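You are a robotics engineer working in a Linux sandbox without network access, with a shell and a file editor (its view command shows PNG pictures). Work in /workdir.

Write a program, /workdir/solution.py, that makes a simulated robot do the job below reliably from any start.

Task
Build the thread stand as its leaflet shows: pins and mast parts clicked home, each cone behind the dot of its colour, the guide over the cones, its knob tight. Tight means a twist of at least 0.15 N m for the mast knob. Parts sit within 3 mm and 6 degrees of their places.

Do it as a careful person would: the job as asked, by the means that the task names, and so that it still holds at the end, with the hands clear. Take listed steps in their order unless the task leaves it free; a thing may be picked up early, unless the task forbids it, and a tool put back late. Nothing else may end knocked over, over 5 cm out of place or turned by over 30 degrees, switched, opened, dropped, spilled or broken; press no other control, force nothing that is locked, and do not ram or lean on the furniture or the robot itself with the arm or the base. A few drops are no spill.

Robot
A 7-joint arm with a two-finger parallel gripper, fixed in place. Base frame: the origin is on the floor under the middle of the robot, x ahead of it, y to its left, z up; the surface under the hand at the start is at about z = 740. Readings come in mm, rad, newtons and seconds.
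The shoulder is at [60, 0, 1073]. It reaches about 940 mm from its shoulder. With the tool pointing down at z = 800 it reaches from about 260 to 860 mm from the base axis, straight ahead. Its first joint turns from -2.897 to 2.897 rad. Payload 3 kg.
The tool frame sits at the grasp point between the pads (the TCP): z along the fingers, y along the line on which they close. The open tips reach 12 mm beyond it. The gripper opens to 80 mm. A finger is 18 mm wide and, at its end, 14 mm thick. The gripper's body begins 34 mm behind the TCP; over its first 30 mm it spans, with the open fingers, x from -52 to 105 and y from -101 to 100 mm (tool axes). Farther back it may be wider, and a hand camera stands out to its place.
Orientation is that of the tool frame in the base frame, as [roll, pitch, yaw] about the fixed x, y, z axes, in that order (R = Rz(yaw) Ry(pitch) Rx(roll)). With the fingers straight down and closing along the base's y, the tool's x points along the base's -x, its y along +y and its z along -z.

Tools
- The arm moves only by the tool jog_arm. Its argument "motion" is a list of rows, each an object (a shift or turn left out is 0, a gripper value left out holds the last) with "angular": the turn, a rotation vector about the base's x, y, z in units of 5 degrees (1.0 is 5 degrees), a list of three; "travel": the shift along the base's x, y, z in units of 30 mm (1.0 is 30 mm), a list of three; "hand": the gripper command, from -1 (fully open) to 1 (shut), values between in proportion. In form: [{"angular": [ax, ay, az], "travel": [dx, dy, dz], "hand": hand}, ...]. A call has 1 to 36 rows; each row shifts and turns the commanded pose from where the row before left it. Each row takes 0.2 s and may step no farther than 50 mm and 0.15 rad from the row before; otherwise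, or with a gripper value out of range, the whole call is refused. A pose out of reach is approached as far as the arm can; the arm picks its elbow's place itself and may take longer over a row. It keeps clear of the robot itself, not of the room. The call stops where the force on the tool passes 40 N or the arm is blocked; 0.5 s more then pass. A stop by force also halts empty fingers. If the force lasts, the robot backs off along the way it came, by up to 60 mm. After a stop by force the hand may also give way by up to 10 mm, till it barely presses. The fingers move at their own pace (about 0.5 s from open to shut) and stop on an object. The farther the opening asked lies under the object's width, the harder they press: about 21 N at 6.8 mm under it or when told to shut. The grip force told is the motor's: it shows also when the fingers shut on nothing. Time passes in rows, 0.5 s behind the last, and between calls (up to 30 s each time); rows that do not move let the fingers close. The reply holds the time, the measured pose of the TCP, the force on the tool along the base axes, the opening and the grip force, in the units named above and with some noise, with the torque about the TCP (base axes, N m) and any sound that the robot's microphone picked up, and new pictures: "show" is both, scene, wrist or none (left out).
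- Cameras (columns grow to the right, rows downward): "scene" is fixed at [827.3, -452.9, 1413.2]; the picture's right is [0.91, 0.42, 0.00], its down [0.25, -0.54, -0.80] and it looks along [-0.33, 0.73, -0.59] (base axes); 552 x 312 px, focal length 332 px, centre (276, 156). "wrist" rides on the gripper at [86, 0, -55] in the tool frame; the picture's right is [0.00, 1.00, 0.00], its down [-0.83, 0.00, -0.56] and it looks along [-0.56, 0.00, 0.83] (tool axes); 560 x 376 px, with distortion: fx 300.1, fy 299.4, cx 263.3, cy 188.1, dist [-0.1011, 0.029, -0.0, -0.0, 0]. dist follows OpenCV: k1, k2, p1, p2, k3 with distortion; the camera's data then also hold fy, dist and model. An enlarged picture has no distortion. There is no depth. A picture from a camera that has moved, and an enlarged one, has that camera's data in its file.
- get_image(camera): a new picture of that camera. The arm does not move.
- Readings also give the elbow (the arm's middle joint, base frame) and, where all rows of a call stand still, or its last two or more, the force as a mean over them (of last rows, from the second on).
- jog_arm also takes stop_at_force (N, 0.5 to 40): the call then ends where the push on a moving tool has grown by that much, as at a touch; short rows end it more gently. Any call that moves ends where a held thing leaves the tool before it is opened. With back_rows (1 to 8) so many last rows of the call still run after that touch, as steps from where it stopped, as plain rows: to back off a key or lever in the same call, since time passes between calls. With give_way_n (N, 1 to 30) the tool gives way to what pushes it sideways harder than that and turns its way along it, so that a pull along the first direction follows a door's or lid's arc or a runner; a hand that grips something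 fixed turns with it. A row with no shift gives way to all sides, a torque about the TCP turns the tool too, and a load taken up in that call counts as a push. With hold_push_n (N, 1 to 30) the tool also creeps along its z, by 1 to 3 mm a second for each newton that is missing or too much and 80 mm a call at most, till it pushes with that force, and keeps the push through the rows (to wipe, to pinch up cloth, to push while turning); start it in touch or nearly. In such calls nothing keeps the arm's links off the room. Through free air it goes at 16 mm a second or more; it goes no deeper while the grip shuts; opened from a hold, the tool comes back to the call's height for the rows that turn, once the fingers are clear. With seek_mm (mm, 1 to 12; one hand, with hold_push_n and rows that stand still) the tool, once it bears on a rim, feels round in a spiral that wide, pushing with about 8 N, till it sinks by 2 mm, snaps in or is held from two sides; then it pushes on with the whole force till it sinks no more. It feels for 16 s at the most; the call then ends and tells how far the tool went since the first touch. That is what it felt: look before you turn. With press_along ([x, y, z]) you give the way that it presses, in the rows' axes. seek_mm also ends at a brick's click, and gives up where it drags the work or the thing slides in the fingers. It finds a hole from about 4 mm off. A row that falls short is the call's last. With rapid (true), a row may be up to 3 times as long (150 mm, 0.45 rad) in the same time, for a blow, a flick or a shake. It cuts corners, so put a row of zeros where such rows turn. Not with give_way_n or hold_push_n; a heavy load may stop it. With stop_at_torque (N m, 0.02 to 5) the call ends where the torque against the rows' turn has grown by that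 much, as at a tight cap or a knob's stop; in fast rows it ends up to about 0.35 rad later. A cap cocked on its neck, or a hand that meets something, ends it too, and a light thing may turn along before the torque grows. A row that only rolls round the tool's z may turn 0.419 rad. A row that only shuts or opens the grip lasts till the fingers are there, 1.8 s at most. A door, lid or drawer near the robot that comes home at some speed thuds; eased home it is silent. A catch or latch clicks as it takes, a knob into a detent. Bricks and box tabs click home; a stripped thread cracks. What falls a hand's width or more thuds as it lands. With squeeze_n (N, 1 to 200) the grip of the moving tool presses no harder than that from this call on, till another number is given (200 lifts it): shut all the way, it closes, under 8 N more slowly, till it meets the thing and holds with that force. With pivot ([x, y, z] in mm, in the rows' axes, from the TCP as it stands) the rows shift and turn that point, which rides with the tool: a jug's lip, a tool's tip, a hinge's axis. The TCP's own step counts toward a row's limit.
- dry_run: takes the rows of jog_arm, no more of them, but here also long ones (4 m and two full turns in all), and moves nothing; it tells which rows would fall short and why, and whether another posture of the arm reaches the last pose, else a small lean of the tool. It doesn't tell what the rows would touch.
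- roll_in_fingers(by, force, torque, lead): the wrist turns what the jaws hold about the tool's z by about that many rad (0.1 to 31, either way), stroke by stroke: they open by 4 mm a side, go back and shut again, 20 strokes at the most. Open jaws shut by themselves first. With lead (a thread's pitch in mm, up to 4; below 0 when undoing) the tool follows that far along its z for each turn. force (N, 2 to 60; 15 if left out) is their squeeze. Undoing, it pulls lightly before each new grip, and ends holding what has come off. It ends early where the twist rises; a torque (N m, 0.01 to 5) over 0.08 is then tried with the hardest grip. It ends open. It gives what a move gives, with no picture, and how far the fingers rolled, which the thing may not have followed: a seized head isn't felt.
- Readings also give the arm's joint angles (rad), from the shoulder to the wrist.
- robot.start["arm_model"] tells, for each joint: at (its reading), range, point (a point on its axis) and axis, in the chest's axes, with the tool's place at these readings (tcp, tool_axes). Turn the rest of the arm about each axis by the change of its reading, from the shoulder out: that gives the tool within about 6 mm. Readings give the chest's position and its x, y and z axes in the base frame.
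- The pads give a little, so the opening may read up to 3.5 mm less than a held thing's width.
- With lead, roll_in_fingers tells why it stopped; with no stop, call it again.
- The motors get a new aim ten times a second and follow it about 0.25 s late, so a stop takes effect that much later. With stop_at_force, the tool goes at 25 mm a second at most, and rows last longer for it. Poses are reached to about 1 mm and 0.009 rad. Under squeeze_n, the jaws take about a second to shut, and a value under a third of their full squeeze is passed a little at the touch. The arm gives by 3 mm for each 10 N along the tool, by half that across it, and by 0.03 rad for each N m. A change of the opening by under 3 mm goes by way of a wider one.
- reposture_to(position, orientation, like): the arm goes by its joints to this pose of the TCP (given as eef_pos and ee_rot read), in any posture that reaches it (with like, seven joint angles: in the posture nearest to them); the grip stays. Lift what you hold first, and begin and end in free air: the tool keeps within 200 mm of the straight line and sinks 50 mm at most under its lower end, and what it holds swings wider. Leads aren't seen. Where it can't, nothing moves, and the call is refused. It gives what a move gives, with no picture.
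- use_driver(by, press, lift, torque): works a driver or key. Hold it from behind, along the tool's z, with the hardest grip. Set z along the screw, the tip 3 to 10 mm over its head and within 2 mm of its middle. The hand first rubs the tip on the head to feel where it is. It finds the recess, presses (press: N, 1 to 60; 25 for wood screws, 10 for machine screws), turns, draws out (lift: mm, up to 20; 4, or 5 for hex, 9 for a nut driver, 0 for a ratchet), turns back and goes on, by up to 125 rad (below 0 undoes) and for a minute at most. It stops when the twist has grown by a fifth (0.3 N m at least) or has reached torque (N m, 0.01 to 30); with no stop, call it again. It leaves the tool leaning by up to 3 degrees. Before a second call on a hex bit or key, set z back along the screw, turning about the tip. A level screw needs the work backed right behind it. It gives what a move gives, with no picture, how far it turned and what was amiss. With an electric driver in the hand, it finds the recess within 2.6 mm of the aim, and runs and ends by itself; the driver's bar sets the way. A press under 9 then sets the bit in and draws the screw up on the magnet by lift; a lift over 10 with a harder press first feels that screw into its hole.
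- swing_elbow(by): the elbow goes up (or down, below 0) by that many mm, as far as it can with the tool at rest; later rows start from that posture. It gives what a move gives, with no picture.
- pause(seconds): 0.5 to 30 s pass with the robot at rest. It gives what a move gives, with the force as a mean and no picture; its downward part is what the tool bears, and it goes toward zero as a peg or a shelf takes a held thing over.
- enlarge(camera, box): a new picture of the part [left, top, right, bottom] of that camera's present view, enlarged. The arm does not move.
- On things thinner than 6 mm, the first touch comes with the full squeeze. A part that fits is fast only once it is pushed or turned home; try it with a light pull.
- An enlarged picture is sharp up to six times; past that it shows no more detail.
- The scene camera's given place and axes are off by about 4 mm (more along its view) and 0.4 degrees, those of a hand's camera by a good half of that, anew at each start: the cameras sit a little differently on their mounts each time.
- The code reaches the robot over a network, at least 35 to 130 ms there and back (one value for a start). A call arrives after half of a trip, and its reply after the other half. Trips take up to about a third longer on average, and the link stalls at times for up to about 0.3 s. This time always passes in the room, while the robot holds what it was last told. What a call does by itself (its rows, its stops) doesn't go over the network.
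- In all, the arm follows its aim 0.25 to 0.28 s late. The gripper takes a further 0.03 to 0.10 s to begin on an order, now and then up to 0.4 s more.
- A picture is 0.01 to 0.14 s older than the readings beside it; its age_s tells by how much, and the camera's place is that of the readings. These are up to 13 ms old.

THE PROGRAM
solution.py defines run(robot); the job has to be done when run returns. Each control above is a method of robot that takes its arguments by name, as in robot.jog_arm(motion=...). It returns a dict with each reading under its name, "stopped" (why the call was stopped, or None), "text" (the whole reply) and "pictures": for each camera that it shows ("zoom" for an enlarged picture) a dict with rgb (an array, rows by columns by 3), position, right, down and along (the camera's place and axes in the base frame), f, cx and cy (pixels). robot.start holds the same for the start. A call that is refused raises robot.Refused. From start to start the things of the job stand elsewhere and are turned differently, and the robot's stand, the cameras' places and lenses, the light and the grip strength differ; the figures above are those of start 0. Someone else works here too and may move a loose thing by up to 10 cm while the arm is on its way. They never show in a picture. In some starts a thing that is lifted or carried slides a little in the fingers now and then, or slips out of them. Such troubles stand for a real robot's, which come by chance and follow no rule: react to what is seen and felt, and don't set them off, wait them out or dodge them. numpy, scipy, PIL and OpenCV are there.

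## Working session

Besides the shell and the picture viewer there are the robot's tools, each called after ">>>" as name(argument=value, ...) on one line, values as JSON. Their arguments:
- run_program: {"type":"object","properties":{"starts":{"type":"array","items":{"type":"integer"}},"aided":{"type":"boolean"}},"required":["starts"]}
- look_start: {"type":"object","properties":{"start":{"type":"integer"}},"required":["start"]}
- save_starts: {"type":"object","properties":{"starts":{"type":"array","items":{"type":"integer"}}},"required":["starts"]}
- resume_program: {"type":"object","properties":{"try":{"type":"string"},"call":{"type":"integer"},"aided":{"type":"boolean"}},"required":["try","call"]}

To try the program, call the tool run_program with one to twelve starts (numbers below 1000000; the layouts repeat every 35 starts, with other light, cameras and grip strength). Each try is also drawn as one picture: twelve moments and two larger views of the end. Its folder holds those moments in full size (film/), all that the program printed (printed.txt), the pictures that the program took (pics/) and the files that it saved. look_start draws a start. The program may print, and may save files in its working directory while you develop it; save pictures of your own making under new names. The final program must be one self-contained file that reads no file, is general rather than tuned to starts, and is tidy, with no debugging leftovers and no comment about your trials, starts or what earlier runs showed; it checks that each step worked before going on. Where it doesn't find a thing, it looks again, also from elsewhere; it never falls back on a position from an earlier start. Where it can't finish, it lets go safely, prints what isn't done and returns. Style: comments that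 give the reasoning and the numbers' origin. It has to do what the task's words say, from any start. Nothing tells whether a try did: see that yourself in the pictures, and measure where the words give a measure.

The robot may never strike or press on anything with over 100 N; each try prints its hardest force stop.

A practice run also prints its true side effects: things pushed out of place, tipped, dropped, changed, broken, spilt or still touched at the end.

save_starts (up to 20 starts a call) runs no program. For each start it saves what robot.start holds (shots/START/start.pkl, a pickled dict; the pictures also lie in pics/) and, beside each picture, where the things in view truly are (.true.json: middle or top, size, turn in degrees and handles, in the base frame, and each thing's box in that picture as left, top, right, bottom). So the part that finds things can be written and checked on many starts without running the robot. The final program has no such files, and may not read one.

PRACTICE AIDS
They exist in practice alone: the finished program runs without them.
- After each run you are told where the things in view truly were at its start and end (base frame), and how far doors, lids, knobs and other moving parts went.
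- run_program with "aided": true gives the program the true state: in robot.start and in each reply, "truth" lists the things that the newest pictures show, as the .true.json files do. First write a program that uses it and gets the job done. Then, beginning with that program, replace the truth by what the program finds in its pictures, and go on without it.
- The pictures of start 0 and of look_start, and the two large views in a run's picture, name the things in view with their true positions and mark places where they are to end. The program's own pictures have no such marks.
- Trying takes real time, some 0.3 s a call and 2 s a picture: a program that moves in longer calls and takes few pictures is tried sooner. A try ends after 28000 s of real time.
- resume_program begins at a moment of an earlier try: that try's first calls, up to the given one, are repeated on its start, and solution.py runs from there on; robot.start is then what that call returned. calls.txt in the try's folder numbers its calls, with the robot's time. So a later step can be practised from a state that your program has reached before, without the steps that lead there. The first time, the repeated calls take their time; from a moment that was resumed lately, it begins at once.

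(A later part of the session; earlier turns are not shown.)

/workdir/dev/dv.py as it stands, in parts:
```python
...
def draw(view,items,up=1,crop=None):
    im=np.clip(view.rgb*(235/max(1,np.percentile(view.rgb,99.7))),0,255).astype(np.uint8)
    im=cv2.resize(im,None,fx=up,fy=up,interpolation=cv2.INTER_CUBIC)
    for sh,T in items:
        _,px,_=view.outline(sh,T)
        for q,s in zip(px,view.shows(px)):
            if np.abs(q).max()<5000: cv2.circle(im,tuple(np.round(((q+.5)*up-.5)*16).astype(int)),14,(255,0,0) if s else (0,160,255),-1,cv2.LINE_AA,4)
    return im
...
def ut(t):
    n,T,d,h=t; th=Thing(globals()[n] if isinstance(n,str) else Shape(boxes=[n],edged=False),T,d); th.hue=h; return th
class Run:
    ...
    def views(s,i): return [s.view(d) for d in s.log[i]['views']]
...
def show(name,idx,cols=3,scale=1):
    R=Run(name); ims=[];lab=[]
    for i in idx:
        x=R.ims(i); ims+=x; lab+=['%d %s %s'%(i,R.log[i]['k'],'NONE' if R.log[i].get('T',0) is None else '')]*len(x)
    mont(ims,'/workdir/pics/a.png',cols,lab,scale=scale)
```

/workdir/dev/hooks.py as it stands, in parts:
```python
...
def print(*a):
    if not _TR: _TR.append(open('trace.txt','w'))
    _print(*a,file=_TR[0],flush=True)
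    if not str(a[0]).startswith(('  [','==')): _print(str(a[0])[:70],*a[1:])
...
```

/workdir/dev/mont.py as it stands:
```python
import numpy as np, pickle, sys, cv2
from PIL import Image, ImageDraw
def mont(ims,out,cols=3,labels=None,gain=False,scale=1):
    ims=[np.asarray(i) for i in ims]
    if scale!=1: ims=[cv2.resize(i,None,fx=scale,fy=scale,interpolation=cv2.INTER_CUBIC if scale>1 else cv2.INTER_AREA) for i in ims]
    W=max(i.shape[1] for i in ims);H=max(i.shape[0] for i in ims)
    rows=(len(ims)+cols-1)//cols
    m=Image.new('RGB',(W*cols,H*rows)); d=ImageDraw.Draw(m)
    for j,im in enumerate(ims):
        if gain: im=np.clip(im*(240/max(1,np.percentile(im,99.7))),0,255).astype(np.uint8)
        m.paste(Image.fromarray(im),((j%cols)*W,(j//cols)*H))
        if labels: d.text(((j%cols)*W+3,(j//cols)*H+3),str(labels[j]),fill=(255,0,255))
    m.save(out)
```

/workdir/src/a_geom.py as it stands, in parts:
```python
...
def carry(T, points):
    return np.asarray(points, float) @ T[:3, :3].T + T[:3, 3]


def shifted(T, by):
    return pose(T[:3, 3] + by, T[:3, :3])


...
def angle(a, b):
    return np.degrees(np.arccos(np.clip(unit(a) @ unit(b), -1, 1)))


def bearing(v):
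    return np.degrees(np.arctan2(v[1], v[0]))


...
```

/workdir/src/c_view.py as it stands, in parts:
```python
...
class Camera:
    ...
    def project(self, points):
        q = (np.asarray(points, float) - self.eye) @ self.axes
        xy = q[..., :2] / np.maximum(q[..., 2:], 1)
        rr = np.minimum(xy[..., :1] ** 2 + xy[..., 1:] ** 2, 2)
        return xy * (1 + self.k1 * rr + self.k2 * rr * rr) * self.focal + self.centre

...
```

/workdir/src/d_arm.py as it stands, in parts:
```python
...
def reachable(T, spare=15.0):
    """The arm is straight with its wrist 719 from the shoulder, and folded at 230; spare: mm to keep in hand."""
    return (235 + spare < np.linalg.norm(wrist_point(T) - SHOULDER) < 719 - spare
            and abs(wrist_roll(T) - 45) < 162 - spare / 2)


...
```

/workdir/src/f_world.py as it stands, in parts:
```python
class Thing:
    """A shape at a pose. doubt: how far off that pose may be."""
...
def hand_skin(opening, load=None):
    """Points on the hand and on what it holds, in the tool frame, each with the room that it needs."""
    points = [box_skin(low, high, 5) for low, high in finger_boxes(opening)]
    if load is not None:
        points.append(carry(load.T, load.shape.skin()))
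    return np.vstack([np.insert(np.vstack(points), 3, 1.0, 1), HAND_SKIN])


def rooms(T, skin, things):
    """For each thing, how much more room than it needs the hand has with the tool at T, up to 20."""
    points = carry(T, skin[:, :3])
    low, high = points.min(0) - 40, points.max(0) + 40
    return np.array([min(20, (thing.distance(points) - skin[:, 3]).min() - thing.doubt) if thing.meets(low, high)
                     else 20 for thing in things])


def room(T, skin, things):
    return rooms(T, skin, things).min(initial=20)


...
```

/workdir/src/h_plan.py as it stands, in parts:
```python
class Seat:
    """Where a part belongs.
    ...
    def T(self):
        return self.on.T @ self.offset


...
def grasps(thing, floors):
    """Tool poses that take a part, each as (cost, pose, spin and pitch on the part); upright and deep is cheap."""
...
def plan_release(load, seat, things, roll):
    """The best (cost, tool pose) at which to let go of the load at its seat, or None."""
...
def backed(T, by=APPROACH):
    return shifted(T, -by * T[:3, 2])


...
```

View /workdir/runs/014_start1/film.png

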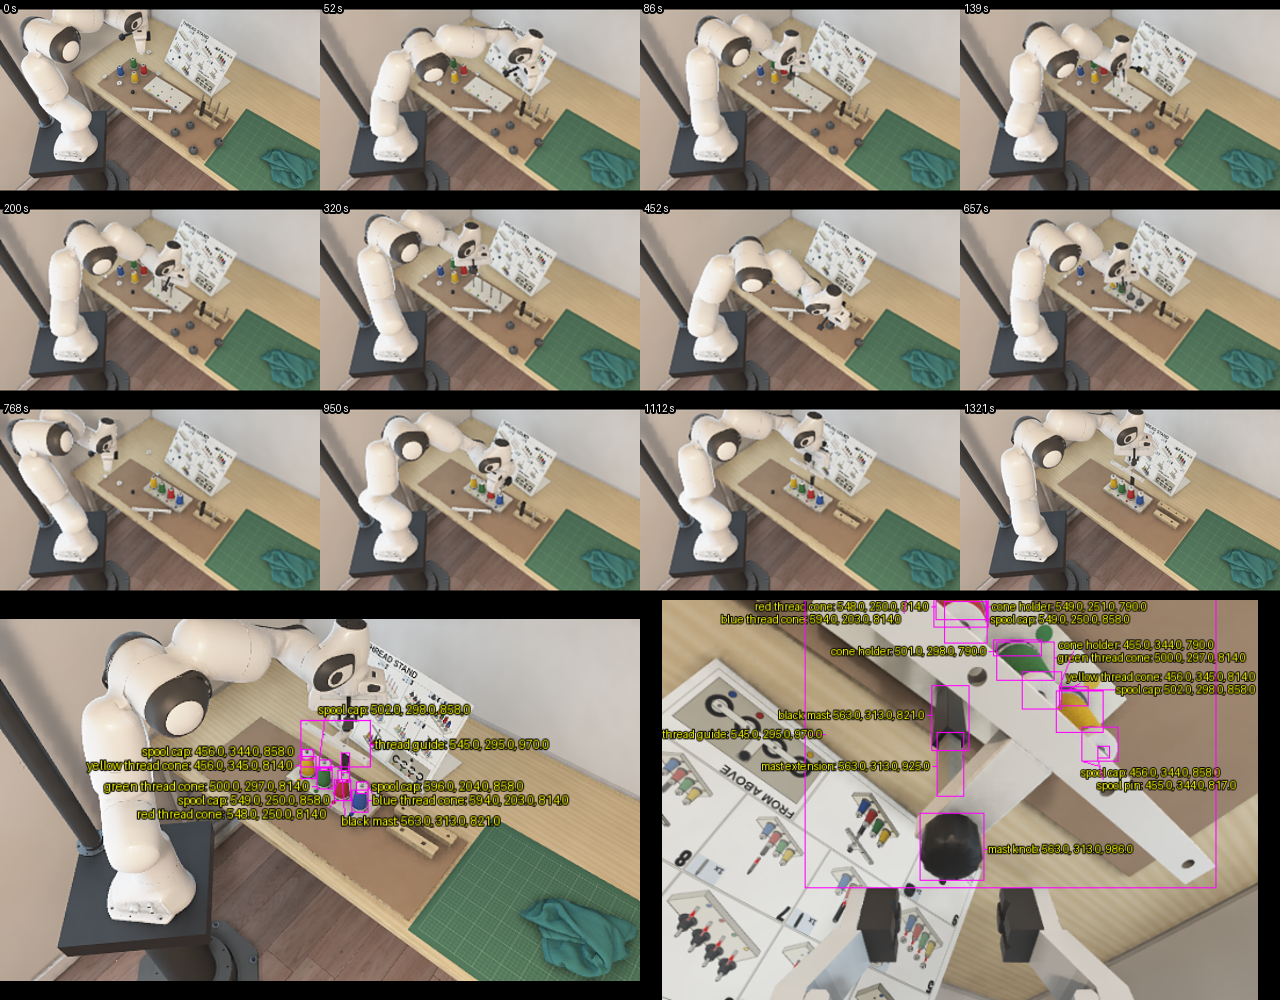

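```bash
cd /workdir && export OMP_NUM_THREADS=1 && cat > /tmp/h2.py <<'E'
exec(open('/workdir/dev/dv.py').read())
for d in sorted(glob.glob('/workdir/runs/'+sys.argv[1])):
    name=d.split('/')[-1]
    if not os.path.exists(d+'/log.pkl'): continue
    R=Run(name); n=0; last=None; errs={}
    for i,e in enumerate(R.log):
        if e['k']=='plan': last=None
        if e['k']!='held': continue
        n+=1; sh=globals()[e['shape']]; t=e.get('true')
        if t is None: errs.setdefault(e['shape']+'?',[]).append(np.zeros(3)); continue
        true=carry(np.linalg.inv(e['tool']),t['centre'])
        if last is None: last=carry(e['T0'],sh.middle)
        est=carry(e['T0'] if e['T'] is None else e['T'],sh.middle)
        errs.setdefault(e['shape'],[]).append(true-est)
        if np.linalg.norm(true-last)>3.2 or np.linalg.norm(true-est)>3 or e['T'] is None:
            print(name,i,e['shape'],'moved',(true-last).round(0),'err',(true-est).round(0),'tilt',t['tilt'],'est %.0f'%angle((e['tool']@(e['T0'] if e['T'] is None else e['T']))[:3,2],Z),np.round([e['q'][1],max(e['q'])],2),'NONE' if e['T'] is None else '')
        last=true
    print(name,n,{k:(len(v),np.median(v,0).round(1).tolist()) for k,v in errs.items()})
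E
python3 /tmp/h2.py '014*' | cut -c1-330; grep -h -n "!" runs/014_start*/trace.txt | grep -v snap | cut -c1-220
```

```text
014_start1 48 {'PIN': (9, [-0.0, 0.1, -0.5]), 'PIN?': (3, [0.0, 0.0, 0.0]), 'HOLDER': (8, [0.5, -0.1, -0.0]), 'CONE': (8, [0.1, 0.2, -0.3]), 'CAP': (8, [-0.1, 0.1, 0.3]), 'MAST?': (3, [0.0, 0.0, 0.0]), 'EXTENSION?': (3, [0.0, 0.0, 0.0]), 'GUIDE': (3, [-0.0, -0.0, -0.2]), 'KNOB?': (3, [0.0, 0.0, 0.0])}
014_start11 18 {'PIN': (9, [0.5, -0.4, 0.2]), 'PIN?': (3, [0.0, 0.0, 0.0]), 'HOLDER': (6, [0.4, -0.5, 0.8])}
014_start3 50 {'PIN': (12, [0.3, 0.2, -0.8]), 'HOLDER': (8, [-0.2, 0.1, 0.5]), 'CONE': (8, [0.1, 0.0, -0.5]), 'CAP': (8, [0.1, 0.1, -0.7]), 'MAST?': (1, [0.0, 0.0, 0.0]), 'MAST': (4, [1.3, 0.5, -0.7]), 'EXTENSION?': (3, [0.0, 0.0, 0.0]), 'GUIDE': (3, [0.2, -0.0, -0.4]), 'KNOB?': (3, [0.0, 0.0, 0.0])}
014_start4 34 {'PIN': (12, [-0.3, 0.2, 0.4]), 'HOLDER': (8, [-0.2, 0.4, 0.5]), 'CONE': (8, [0.0, -0.0, 0.1]), 'CAP': (6, [-0.4, 0.2, 0.7])}
014_start5 12 PIN moved [ 0.  0. 19.] err [0. 0. 3.] tilt 0 est 1 [0.54 0.62] 
014_start5 15 PIN moved [-0. -0.  1.] err [ 0. -0.  3.] tilt 0 est 0 [0.76 0.81] 
014_start5 49 PIN moved [ 1.  2. 40.] err [ 0.  1. 40.] tilt 0 est 0 [0.73 0.75] 
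014_start5 50 {'PIN': (13, [0.5, 0.1, 0.3]), 'HOLDER': (8, [0.2, -0.0, 0.2]), 'CONE': (9, [0.6, 0.3, 0.1]), 'CAP': (8, [-0.3, 0.2, 0.3]), 'MAST?': (3, [0.0, 0.0, 0.0]), 'EXTENSION?': (3, [0.0, 0.0, 0.0]), 'GUIDE': (3, [-0.4, -0.1, 0.2]), 'KNOB?': (3, [0.0, 0.0, 0.0])}
014_start6 48 {'PIN': (9, [-0.2, -0.2, 0.1]), 'PIN?': (3, [0.0, 0.0, 0.0]), 'HOLDER': (8, [0.3, 0.2, 0.2]), 'CONE': (8, [0.4, -0.4, 0.1]), 'CAP': (8, [0.1, -0.2, 0.2]), 'MAST?': (3, [0.0, 0.0, 0.0]), 'EXTENSION?': (3, [0.0, 0.0, 0.0]), 'GUIDE': (3, [0.5, -0.1, 0.6]), 'KNOB?': (3, [0.0, 0.0, 0.0])}
014_start7 131 CONE moved [-1.  0.  4.] err [-1.  0.  0.] tilt 0 est 0 [0.59 0.84] 
014_start7 48 {'PIN': (9, [-0.0, 0.3, -0.2]), 'PIN?': (3, [0.0, 0.0, 0.0]), 'HOLDER': (8, [-0.4, 0.3, -0.3]), 'CONE': (8, [0.1, 0.5, -0.2]), 'CAP': (8, [-0.4, 0.2, 0.2]), 'MAST?': (3, [0.0, 0.0, 0.0]), 'EXTENSION?': (3, [0.0, 0.0, 0.0]), 'GUIDE': (3, [-0.7, 0.5, 0.5]), 'KNOB?': (3, [0.0, 0.0, 0.0])}
014_start9 36 PIN moved [-1. -0. 20.] err [-1.  0. 20.] tilt 0 est 0 [0.72 0.76] 
014_start9 37 PIN moved [ -1. -10.  -0.] err [ -2. -10.  20.] tilt 11 est 0 [0.12 0.31] NONE
014_start9 39 PIN moved [ -1.  -1. -14.] err [ -3. -11.   6.] tilt 12 est 0 [0.11 0.4 ] NONE
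014_start9 41 PIN moved [-2. 11. -3.] err [ 1.  1. -3.] tilt 4 est 7 [0.38 0.68] 
014_start9 43 PIN moved [ 1. -0. -0.] err [ 1.  0. -4.] tilt 3 est 0 [0.69 0.7 ] 
014_start9 45 PIN moved [ 1. -1. -4.] err [ 2. -0. -9.] tilt 3 est 1 [0.68 0.72] 
014_start9 47 PIN moved [-0.  0.  0.] err [ 1.  0. -9.] tilt 3 est 1 [0.69 0.69] 
014_start9 49 PIN moved [ 2. -0. -2.] err [  3.  -0. -11.] tilt 4 est 0 [0.61 0.71] 
014_start9 51 PIN moved [ 0. -0.  0.] err [  4.   0. -16.] tilt 4 est 0 [0.58 0.63] 
014_start9 53 PIN moved [ 1.  1. -2.] err [  5.   1. -19.] tilt 5 est 0 [0.53 0.57] 
014_start9 55 PIN moved [-0. -1.  0.] err [  4.   0. -19.] tilt 5 est 1 [0.6  0.61] 
014_start9 57 PIN moved [ 3.  0. -3.] err [  7.   0. -22.] tilt 8 est 1 [0.42 0.61] 
014_start9 59 PIN moved [ 0. -0.  0.] err [  7.   1. -23.] tilt 8 est 0 [0.46 0.55] 
014_start9 61 PIN moved [ 2. -0. -3.] err [  9.   1. -26.] tilt 10 est 0 [0.5  0.53] 
014_start9 63 PIN moved [ 0. -0.  0.] err [  9.  -0. -26.] tilt 10 est 1 [0.38 0.53] 
014_start9 21 {'PIN': (21, [1.4, -0.0, -3.8])}
263:  [777 1244s] ! roll_in_fingers the twist at the wrist rose to the torque asked for  at [562.7 312.2 991.9] F [-0.1  0.6  0.2] w 37.3
291:  [791 1315s] ! roll_in_fingers the twist at the wrist rose to the torque asked for  at [527.4 418.8 991.6] F [ 0.8 -0.6 -0.4] w 36.1
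64:  [156 196s] ! jog_arm stopped in row 1: the held thing left the tool; the commanded pose is now the measured one  at [788.4  44.2 898.6] F [ 0.  -0.4 -0.2] w 0.0
134:  [336 539s] ! jog_arm stopped in row 8: the held thing left the tool; the commanded pose is now the measured one heard: thud at [344.9 362.2 963.7] F [ 0.5 -0.4 -0.9] w 0.1
284:  [723 1180s] ! roll_in_fingers the twist at the wrist rose to the torque asked for  at [528.6 277.9 990.7] F [-0.6 -0.1  1. ] w 37.0
263:  [677 1170s] ! roll_in_fingers the twist at the wrist rose to the torque asked for  at [492.2 383.8 991.1] F [-0.6 -0.5 -0.2] w 35.9
263:  [793 1253s] ! roll_in_fingers the twist at the wrist rose to the torque asked for  at [527.1 418.6 991.2] F [-0.2  0.3  0.3] w 36.1
```

```bash
cd /workdir && export OMP_NUM_THREADS=1 && sed -n 128,150p runs/014_start9/calls.txt | cut -c1-200; cat > /tmp/a.py <<'E'
exec(open('/workdir/dev/dv.py').read())
show('014_start9',[24,36,37,41],2)
E
python3 /tmp/a.py
```

```text
128 160.5 s enlarge
129 162.2 s jog_arm
130 163.4 s pause
131 165.5 s jog_arm
132 166.7 s pause
133 167.7 s jog_arm
134 169.0 s pause
135 170.0 s jog_arm
136 171.2 s pause
137 172.1 s jog_arm
138 173.4 s pause
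139 174.3 s jog_arm
140 175.6 s pause
141 176.5 s jog_arm
142 177.7 s jog_arm
143 179.4 s jog_arm
144 180.6 s pause
145 180.9 s enlarge
146 183.2 s jog_arm
147 184.5 s pause
148 184.8 s enlarge
149 185.0 s enlarge
150 186.5 s jog_arm
```

View /workdir/pics/a.png

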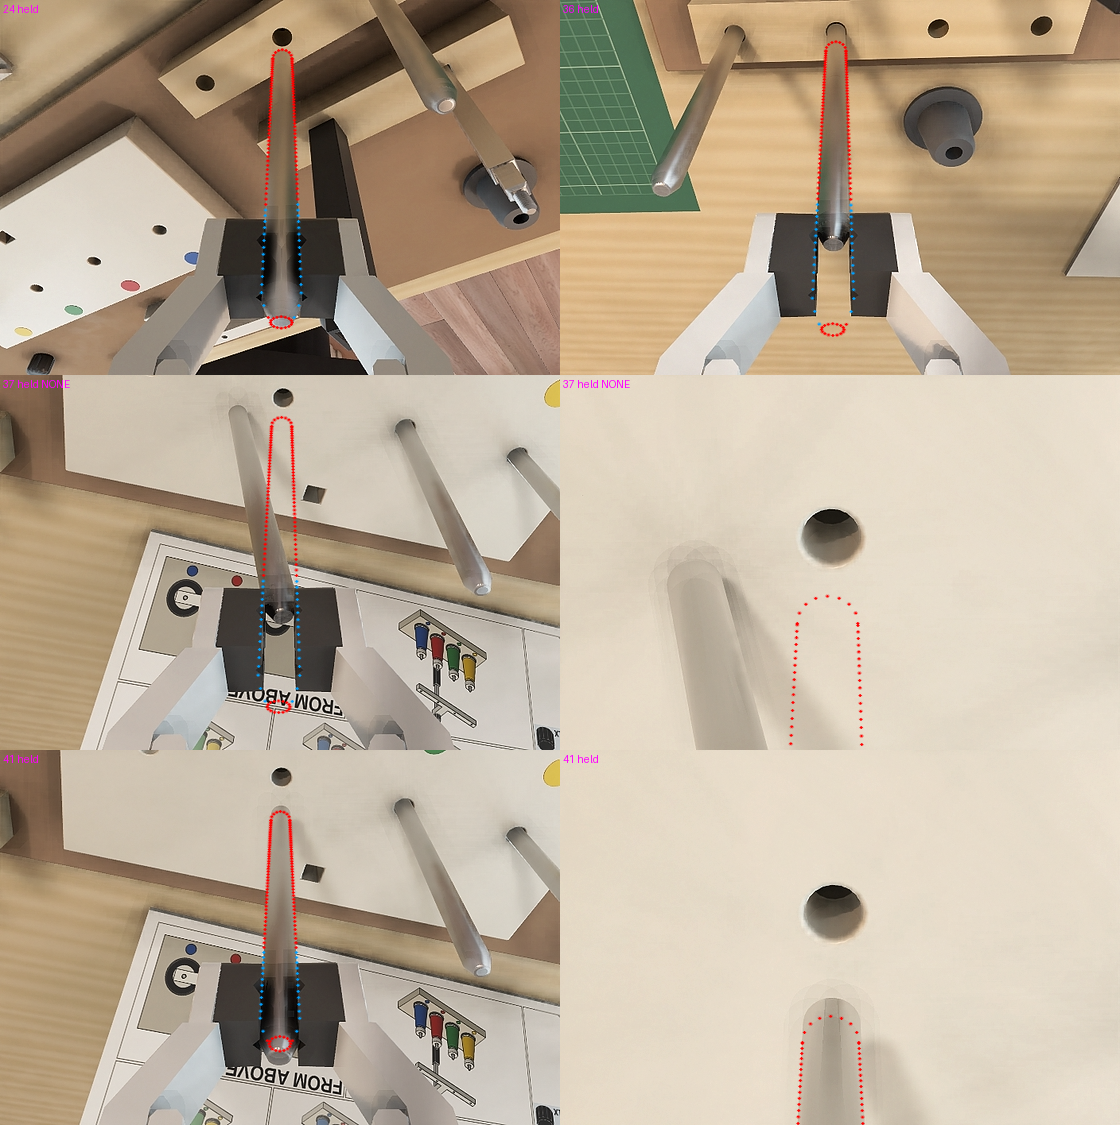

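```bash
cd /workdir && export OMP_NUM_THREADS=1 && for s in 3 11; do echo "--- $s"; cut -c1-200 runs/014_start$s/trace.txt | sed -n 1,24p; done; grep -n -B3 -A8 "extension is not" runs/014_start3/trace.txt | cut -c1-200; grep -n -B12 -A12 "on the rim" runs/014_start3/trace.txt | cut -c1-170; cat > /tmp/a.py <<'E'
exec(open('/workdir/dev/dv.py').read())
ims=[]
for s in (3,11):
    R=Run(f'014_start{s}'); racks=[(globals()[t[0]],t[1]) for t in R.things if isinstance(t[0],str) and t[0] in('PIN_RACK','MAST_RACK','BOARD')]
    print([carry(np.linalg.inv(R.frame),T[:3,3]) for _,T in racks])
    vs=R.views(0); p=carry(R.frame,(275,40,0))
    vs=sorted(vs,key=lambda v:np.linalg.norm(v.project(p)-v.size/2))[:2]
    ims+=[draw(v,racks) for v in vs]
mont(ims,'/workdir/pics/a.png',2,['']*4)
E
python3 /tmp/a.py
```

```text
--- 3
  [40 43s] discover 0 guide False 1/1 [(-1, -134, -13, 0)] [78, 67, 67, 54] 110s
  [40 43s] discover 1 cone False 4/4 [(-345, 58, 17, 0), (-326, -26, 17, 0), (-236, 59, 17, 0), (-236, -26, 17, 0)] [73, 73, 68, 61, 38, 29, 26] 18s
  [40 43s] discover 2 black mast False 1/1 [(239, 5, 47, 0)] [52, 22, 20, 20] 9s
  [40 43s] discover 3 cone holder False 4/4 [(383, -81, -3, 0), (289, 176, -12, 0), (166, -147, -3, 0), (451, 36, -12, 0)] [61, 58, 58, 58, 57, 57, 54] 25s
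  [40 43s] discover 4 cap False 4/4 [(-170, -179, -14, 0), (-274, 205, -23, 0), (-249, -128, -14, 0), (-445, -67, -23, 0)] [72, 71, 70, 66, 65, 22, 19] 530s
  [40 43s] discover 5 knob False 1/1 [(-181, -116, -13, 0)] [69, 46, 46, 46] 12s
== pin None cpu 77
  [40 43s] plan 6 pin roll -66 tilt 0 pitch 0 open 23 2.7s
  [43 46s] locate 7 PIN 1 q0.41 [224.6   8.2 -20.6] d [ 5.9 -1.3 -0. ] tilt 0.0
pin: the pin is not where it was
  [55 69s] discover 8 pin False 1/1 [(250, 70, 40, 0)] [66, 60, 56, 55] 1s
  [55 69s] plan 9 pin roll 133 tilt 0 pitch 0 open 23 0.4s
  [58 77s] locate 10 PIN 1 q0.07 [271.7  11.1 -20.6] d [ 6.  3. -0.] tilt 0.0
pin: the pin is not where it was
  [70 99s] discover 11 pin False 1/1 [(350, 69, 40, 0)] [54, 41, 31, 27] 2s
  [70 99s] plan 12 pin roll 151 tilt 0 pitch 0 open 23 0.2s
  [73 106s] locate 13 PIN 1 q0.31 [310.9   6.3 -20.7] d [-5.   7.2 -0. ] tilt 0.0
pin: the pin is not where it was
  [85 129s] discover 14 pin False 1/1 [(300, 69, 40, 0)] [63, 61, 23, 22] 1s
  [85 129s] plan 15 pin roll -77 tilt 0 pitch 0 open 23 0.7s
  [88 136s] locate 16 PIN 1 q0.81 [249.8  70.2 -21. ] d [ 0.1  0.2 -0. ] tilt 0.0 TRUE [-0.4 -0.3  0.3] 0
  [88 136s] plan 17 pin roll -32 tilt 5 pitch 5 open 23 0.7s
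  [91 141s] locate 18 PIN 1 q0.77 [250.3  69.7 -21. ] d [ 0.  -0.7 -0. ] tilt 0.0 TRUE [-0.4  0.3  0.3] 0
  [91 141s] locate 19 PIN 2 q0.74 [249.8  69.4 -21. ] d [-0.6  0.1 -0. ] tilt 0.0 TRUE [0.2 0.2 0.3] 0
--- 11
  [40 44s] discover 0 guide False 1/1 [(1, -132, -19, 0)] [69, 36, 30, 20] 84s
  [40 44s] discover 1 cone False 4/4 [(-324, 62, 11, 0), (-343, -9, 11, 0), (-234, 62, 11, 0), (-234, -23, 11, 0)] [64, 60, 56, 49, 37, 35, 32] 17s
  [40 44s] discover 2 black mast False 1/1 [(241, 7, 41, 0)] [54, 28, 21, 21] 8s
  [40 44s] discover 3 cone holder False 4/4 [(461, 0, -18, 0), (270, 149, -18, 0), (416, -109, -13, 17), (167, -144, -9, 0)] [56, 52, 50, 50, 49, 39, 19] 27s
  [40 44s] discover 4 cap False 4/4 [(-432, 187, -31, 1), (-346, -150, -20, 0), (-80, -210, -30, 1), (-296, -207, -24, 18)] [72, 67, 67, 64, 61, 16, 16] 42s
  [40 44s] discover 5 knob False 1/1 [(-166, -99, -19, 0)] [65, 36, 34, 34] 11s
== pin None cpu 73
  [40 44s] plan 6 pin roll 116 tilt 0 pitch 0 open 23 4.2s
  [43 46s] locate 7 PIN 1 q0.40 [227.7  14.  -25.9] d [ 6.5 -6.1 -0. ] tilt 0.0
pin: the pin is not where it was
  [55 71s] discover 8 pin False 1/1 [(351, 72, 34, 0)] [54, 52, 52, 33] 9s
  [55 71s] plan 9 pin roll -76 tilt 0 pitch 0 open 23 1.3s
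  [58 88s] locate 10 PIN 1 q0.04 [273.3   1.3 -25.9] d [-6.  -1.8 -0. ] tilt 0.0
pin: the pin is not where it was
  [70 107s] discover 11 pin False 1/1 [(251, 72, 34, 0)] [55, 53, 36, 34] 2s
  [70 107s] plan 12 pin roll -12 tilt 0 pitch 0 open 23 0.2s
  [73 114s] locate 13 PIN 1 q0.35 [322.   13.5 -25.8] d [ 6.4 -0.4 -0. ] tilt 0.0
pin: the pin is not where it was
  [85 132s] discover 14 pin False 1/1 [(302, 72, 34, 0)] [61, 59, 34, 34] 2s
  [85 132s] plan 15 pin roll -104 tilt 0 pitch 0 open 23 0.7s
  [88 139s] locate 16 PIN 1 q0.64 [252.1  73.  -27. ] d [ 1.3 -0.6  0. ] tilt 0.0 TRUE [-0.5  0.7  0.3] 0
  [88 139s] plan 17 pin roll -29 tilt 5 pitch 5 open 23 0.5s
  [91 143s] locate 18 PIN 1 q0.68 [252.5  72.7 -27. ] d [-0.3 -0.4  0. ] tilt 0.0 TRUE [-0.2  1.   0.3] 0
  [91 143s] locate 19 PIN 2 q0.62 [251.6  72.1 -27. ] d [-0.6  0.8  0. ] tilt 0.0 TRUE [0.4 0.2 0.3] 0
241-== mast extension None cpu 154
242-  [665 1013s] plan 202 mast extension roll 111 tilt 0 pitch 0 open 23 0.0s
243-  [668 1018s] locate 203 EXTENSION 1 q0.02 [217.6  67.  -21.1] d [-3.3 -0.4 -0. ] tilt 0.0
244:mast extension: the mast extension is not where it was
245-  [680 1041s] discover 204 mast extension False 1/1 [(308, 4, 37, 0)] [44, 27, 22, 21] 2s
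246-  [680 1041s] plan 205 mast extension roll 110 tilt 0 pitch 0 open 23 0.0s
247-  [683 1047s] locate 206 EXTENSION 1 q0.65 [309.2   4.1 -20.3] d [ 0.7 -0.4 -0. ] tilt 0.0
248-  [683 1047s] plan 207 mast extension roll 120 tilt 0 pitch 0 open 23 0.0s
249-  [686 1051s] locate 208 EXTENSION 1 q0.76 [309.4   4.9 -20.3] d [ 0.7  0.4 -0. ] tilt 0.0
250-  [686 1051s] locate 209 EXTENSION 2 q0.67 [309.4   4.9 -20.3] d [-0.  0. -0.] tilt 0.0
251-  [686 1051s] plan 210 mast extension roll 120 tilt 0 pitch 0 open 23 0.0s
252-  [696 1064s] held 211 q77/77 foot [-0.3 -0.4 86.9] d [-0.2 -0.6 -0.4] turn 0.2 w9.4
220-  [613 950s] plan 186 black mast roll 26 tilt 0 pitch 0 open 31 0.0s
221-  [616 955s] locate 187 MAST 1 q0.81 [238.5   4.9 -20.3] d [-0.8  0.6  0. ] tilt 0.0 TRUE [ 0.5 -0.9  3. ] 0
222-  [616 955s] plan 188 black mast roll 116 tilt 0 pitch 0 open 31 0.0s
223-  [619 958s] locate 189 MAST 1 q0.71 [238.5   5.  -20.3] d [0.1 0.  0. ] tilt 0.0 TRUE [ 0.4 -0.9  3. ] 0
224-  [619 958s] locate 190 MAST 2 q0.73 [237.8   4.8 -20.3] d [-0.6  0.4  0. ] tilt 0.0 TRUE [ 1.1 -1.3  3. ] 0
225-  [619 958s] plan 191 black mast roll 116 tilt 0 pitch 0 open 31 0.0s
226-  [627 968s] held 192 q74/75 foot [  0.2  -0.2 117.6] d [-0.1 -0.1 -0.7] turn 0.4 w16.9
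227-  [631 974s] held 193 q79/88 foot [  0.1   0.1 116.4] d [-0.1  0.3 -1.2] turn 0.1 w16.9 TRUE [ 1.6  0.5 -1.3] 1
228-  [631 974s] target 194 PLATE [ 0.5  0.  -0. ] q0.60
229-  [635 977s] held 195 q80/83 foot [ -0.   -0.3 116.3] d [-0.1 -0.4 -0.1] turn 0.1 w16.9 TRUE [ 1.1  0.3 -0.8] 1
230-  [635 977s] target 196 PLATE [0.1 0.1 0. ] q0.69
231-  [645 990s] press 4 {}  foot [ 0.7 51.3  2.5] F [-0.6  0.4  4.3] 
232:black mast: it stands on the rim
233-  [651 995s] held 197 q84/84 foot [ -0.2  -0.3 115.9] d [-0.1  0.  -0.4] turn 0.1 w16.9 TRUE [ 1.6  1.1 -0.7] 0
234-  [651 995s] target 198 PLATE [-0.2  0.3  0. ] q0.69
235-  [657 1000s] held 199 q85/85 foot [  0.1  -0.3 115.9] d [ 0.3  0.  -0. ] turn 0.1 w16.9 TRUE [ 0.8  0.4 -0.3] 0
236-  [657 1000s] target 200 PLATE [ 0.3 -0.  -0. ] q0.71
237-  [660 1006s] press 4 {}  foot [-1.  50.9 -2. ] F [-0.8  0.1 -0.5] 
238-  [661 1006s] ! jog_arm None heard: snap at [527.  420.  869.2] F [-8.4 -3.5 16.5] w 16.9
239-  [661 1009s] press 16 {} snap foot [ -1.4  50.7 -15.9] F [-8.4 -3.5 16.5] 
240-  [665 1013s] locate 201 MAST 1 q0.80 [ -0.5  50.9 -15.6] d [ 0.1  0.1 -0. ] tilt 0.0
241-== mast extension None cpu 154
242-  [665 1013s] plan 202 mast extension roll 111 tilt 0 pitch 0 open 23 0.0s
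243-  [668 1018s] locate 203 EXTENSION 1 q0.02 [217.6  67.  -21.1] d [-3.3 -0.4 -0. ] tilt 0.0
244-mast extension: the mast extension is not where it was
[array([  0.19, -46.87, -20.36]), array([294.5 ,   4.71, -20.67]), array([254.68,  69.33, -21.1 ])]
[array([  2.26, -44.42, -26.22]), array([296.56,   7.22, -25.82]), array([256.82,  71.94, -26.24])]
```

View /workdir/pics/a.png

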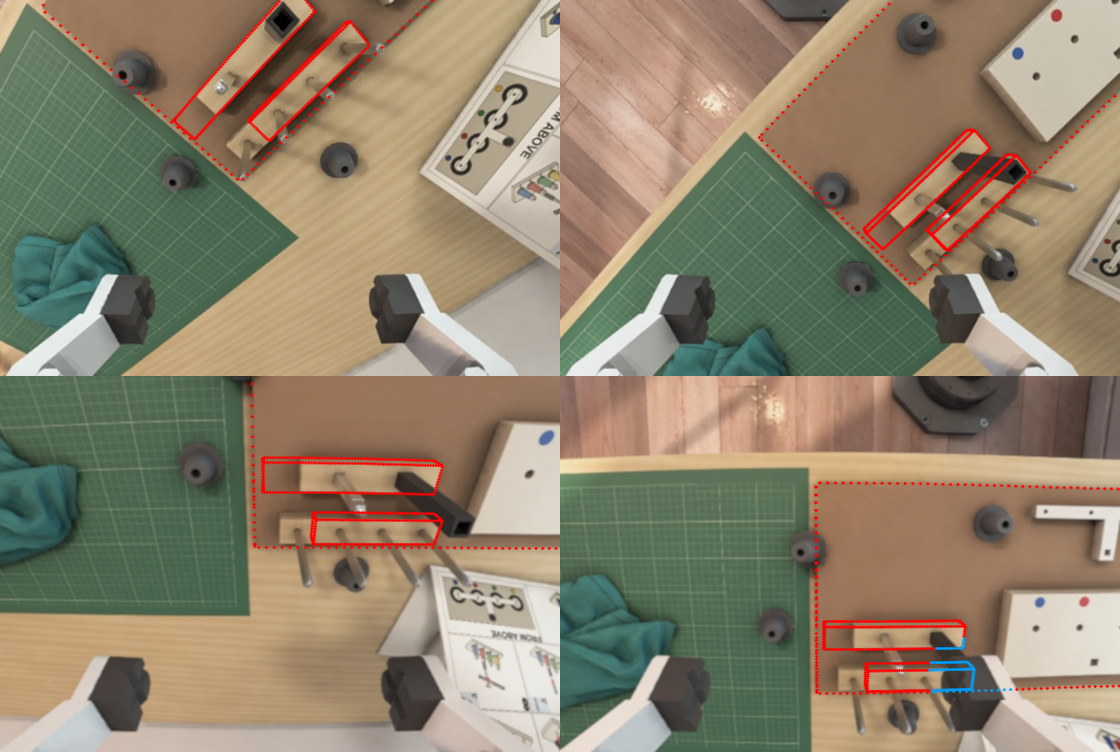

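```bash
cd /workdir && export OMP_NUM_THREADS=1 && cat >> dev/dv.py <<'E'
def useat(s): on,off,depth,push,fall=s; S=Seat(ut(on),off[:3,3],depth,push,fall); return S
E
cat > /tmp/a.py <<'E'
exec(open('/workdir/dev/dv.py').read())
for s in (4,11):
    R=Run(f'014_start{s}'); i=[i for i,e in enumerate(R.log) if e['k']=='plan' and not e['r']][-1]; e=R.log[i]
    th=ut(e['thing']); fl=[ut(t) for t in e['floors']]; ot=[ut(t) for t in e['others']]; seat=useat(e['seat'])
    F=np.linalg.inv(R.frame)
    print(s,th.shape.name,th.T[:3,3],carry(F,th.T[:3,3]),'tilt',angle(th.T[:3,2],Z),F[:3,:3]@th.T[:3,2])
    print('leaflet',[ (carry(F,t.T[:3,3]),bearing(F[:3,:3]@t.T[:3,0])) for t in ot if t.doubt==8])
    G=list(grasps(th,fl)); print(len(G),'grasps')
    rows=[]
    for c,T,spin,pitch in G:
        skin=hand_skin(th.shape.width+8)
        r=rooms(T,skin,ot); k=r.argmin()
        rel=plan_release(Thing(th.shape,np.linalg.inv(T)@th.T),seat,fl+ot,0) if r.min()>-8 and len(rows)<200 and spin%45==0 else 'x'
        rows.append((r.min(),spin,pitch,round(c),reachable(backed(T)),reachable(shifted(T,40*Z)),round(room(T,skin,[Thing(th.shape,th.T)]+fl),1),getattr(ot[k].shape,'name',ot[k].doubt),rel and rel[0]))
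    for r in sorted(rows,key=lambda r:-r[0])[:14]: print('  ',r)
    if s==11:
        for r in sorted(rows,key=lambda r:abs(r[2]))[:14]: print('  p',r)
    else:
        print(sorted({(r[2]) for r in rows if r[0]>0}))
E
python3 /tmp/a.py
```

```text
4 cap [497.64 391.56 746.02] [-103.53  114.27  -28.58] tilt 23.07290983476214 [0.01 0.39 0.92]
leaflet [(array([-91.89, 181.04, -31.45]), np.float64(1.6612353719753266))]
183 grasps
   (np.float64(-1.0126956384474042), 30, 10, 22, np.True_, np.True_, np.float64(1.9), 'cone', 'x')
   (np.float64(-1.4404937831566045), 210, -35, 45, np.True_, np.True_, np.float64(1.2), 8.0, 'x')
   (np.float64(-1.6719295575022741), 45, 10, 25, np.True_, np.True_, np.float64(2.0), 'cone', np.float64(0.07163629262231211))
   (np.float64(-1.8608930231243868), 225, -35, 47, np.True_, np.True_, np.float64(1.3), 8.0, np.float64(0.06959420604597029))
   (np.float64(-4.330981828311944), 60, 15, 28, np.True_, np.True_, np.float64(1.5), 8.0, 'x')
   (np.float64(-4.534515653764933), 0, 40, 65, np.True_, np.True_, np.float64(-1.8), 'cap', np.float64(0.0688599017430289))
   (np.float64(-4.534515653764933), 180, -40, 65, np.True_, np.True_, np.float64(0.9), 'cap', np.float64(0.07297129351915885))
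   (np.float64(-5.1242687621040375), 15, 15, 22, np.True_, np.True_, np.float64(1.0), 'cone', 'x')
   (np.float64(-6.395120494582365), 30, 5, 18, np.True_, np.True_, np.float64(1.6), 8.0, 'x')
   (np.float64(-6.550829077229766), 195, -35, 48, np.True_, np.True_, np.float64(1.5), 'cap', 'x')
   (np.float64(-6.615671890105766), 45, 5, 20, np.True_, np.True_, np.float64(2.1), 8.0, np.float64(0.0713897359113372))
   (np.float64(-7.1483036510719025), 60, 20, 26, np.True_, np.True_, np.float64(1.5), 'cone', 'x')
   (np.float64(-7.363675284782342), 180, -45, 74, np.True_, np.True_, np.float64(0.8), 'cone', np.float64(0.22336235638430083))
   (np.float64(-7.566116795534068), 30, 15, 23, np.True_, np.True_, np.float64(2.0), 'cone', 'x')
[]
11 cone holder [ 816.27 -344.77  740.  ] [269.62 148.71 -35.27] tilt 0.00040652896346531005 [0. 0. 1.]
leaflet [(array([-48.9 , 174.02, -32.43]), np.float64(-10.350016962338595))]
113 grasps
   (np.float64(-11.629517033701674), 105, 25, 28, np.True_, np.True_, np.float64(0.8), 1.0, 'x')
   (np.float64(-14.975522299633674), 105, 30, 33, np.True_, np.True_, np.float64(-9.5), 1.0, 'x')
   (np.float64(-15.302724972009656), 105, 50, 55, np.True_, np.True_, np.float64(-39.8), 1.0, 'x')
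   (np.float64(-15.499816597238606), 90, 20, 22, np.True_, np.True_, np.float64(2.2), 'mast extension', 'x')
   (np.float64(-15.603131484628847), 75, 20, 22, np.True_, np.True_, np.float64(2.2), 'mast extension', 'x')
   (np.float64(-15.603131484628847), 255, -20, 22, np.True_, np.True_, np.float64(2.2), 'mast extension', 'x')
   (np.float64(-15.982507316637662), 105, 45, 50, np.True_, np.True_, np.float64(-30.3), 1.0, 'x')
   (np.float64(-16.658350542118765), 75, 25, 28, np.True_, np.True_, np.float64(0.8), 'mast extension', 'x')
   (np.float64(-16.658350542118765), 255, -25, 28, np.True_, np.True_, np.float64(2.2), 'mast extension', 'x')
   (np.float64(-16.762690019349208), 105, 35, 39, np.True_, np.True_, np.float64(-10.4), 1.0, 'x')
   (np.float64(-17.064146980861466), 105, 40, 44, np.True_, np.True_, np.float64(-20.5), 1.0, 'x')
   (np.float64(-17.6989452914829), 240, -15, 17, np.True_, np.True_, np.float64(2.4), 'mast extension', 'x')
   (np.float64(-17.69894529148293), 60, 15, 17, np.True_, np.True_, np.float64(2.4), 'mast extension', 'x')
   (np.float64(-17.730236030059277), 75, 30, 33, np.True_, np.True_, np.float64(-9.5), 'black mast', 'x')
  p (np.float64(-17.69894529148293), 60, 15, 17, np.True_, np.True_, np.float64(2.4), 'mast extension', 'x')
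  p (np.float64(-17.6989452914829), 240, -15, 17, np.True_, np.True_, np.float64(2.4), 'mast extension', 'x')
  p (np.float64(-20.390866568326423), 30, 20, 22, np.True_, np.True_, np.float64(2.2), 8.0, 'x')
  p (np.float64(-18.426137526934895), 45, 20, 22, np.True_, np.True_, np.float64(2.2), 8.0, 'x')
  p (np.float64(-18.97143245136514), 60, 20, 22, np.True_, np.True_, np.float64(2.2), 'mast extension', 'x')
  p (np.float64(-15.603131484628847), 75, 20, 22, np.True_, np.True_, np.float64(2.2), 'mast extension', 'x')
  p (np.float64(-15.499816597238606), 90, 20, 22, np.True_, np.True_, np.float64(2.2), 'mast extension', 'x')
  p (np.float64(-20.390866568326324), 210, -20, 22, np.True_, np.True_, np.float64(2.2), 8.0, 'x')
  p (np.float64(-18.426137526934895), 225, -20, 22, np.True_, np.True_, np.float64(2.2), 8.0, 'x')
  p (np.float64(-18.97143245136514), 240, -20, 22, np.True_, np.True_, np.float64(2.2), 'mast extension', 'x')
  p (np.float64(-15.603131484628847), 255, -20, 22, np.True_, np.True_, np.float64(2.2), 'mast extension', 'x')
  p (np.float64(-22.82080625659799), 15, 25, 28, np.True_, np.True_, np.float64(1.1), 8.0, 'x')
  p (np.float64(-23.06244815114286), 30, 25, 28, np.True_, np.True_, np.float64(1.0), 8.0, 'x')
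  p (np.float64(-19.813180365995663), 45, 25, 28, np.True_, np.True_, np.float64(0.9), 8.0, 'x')
```

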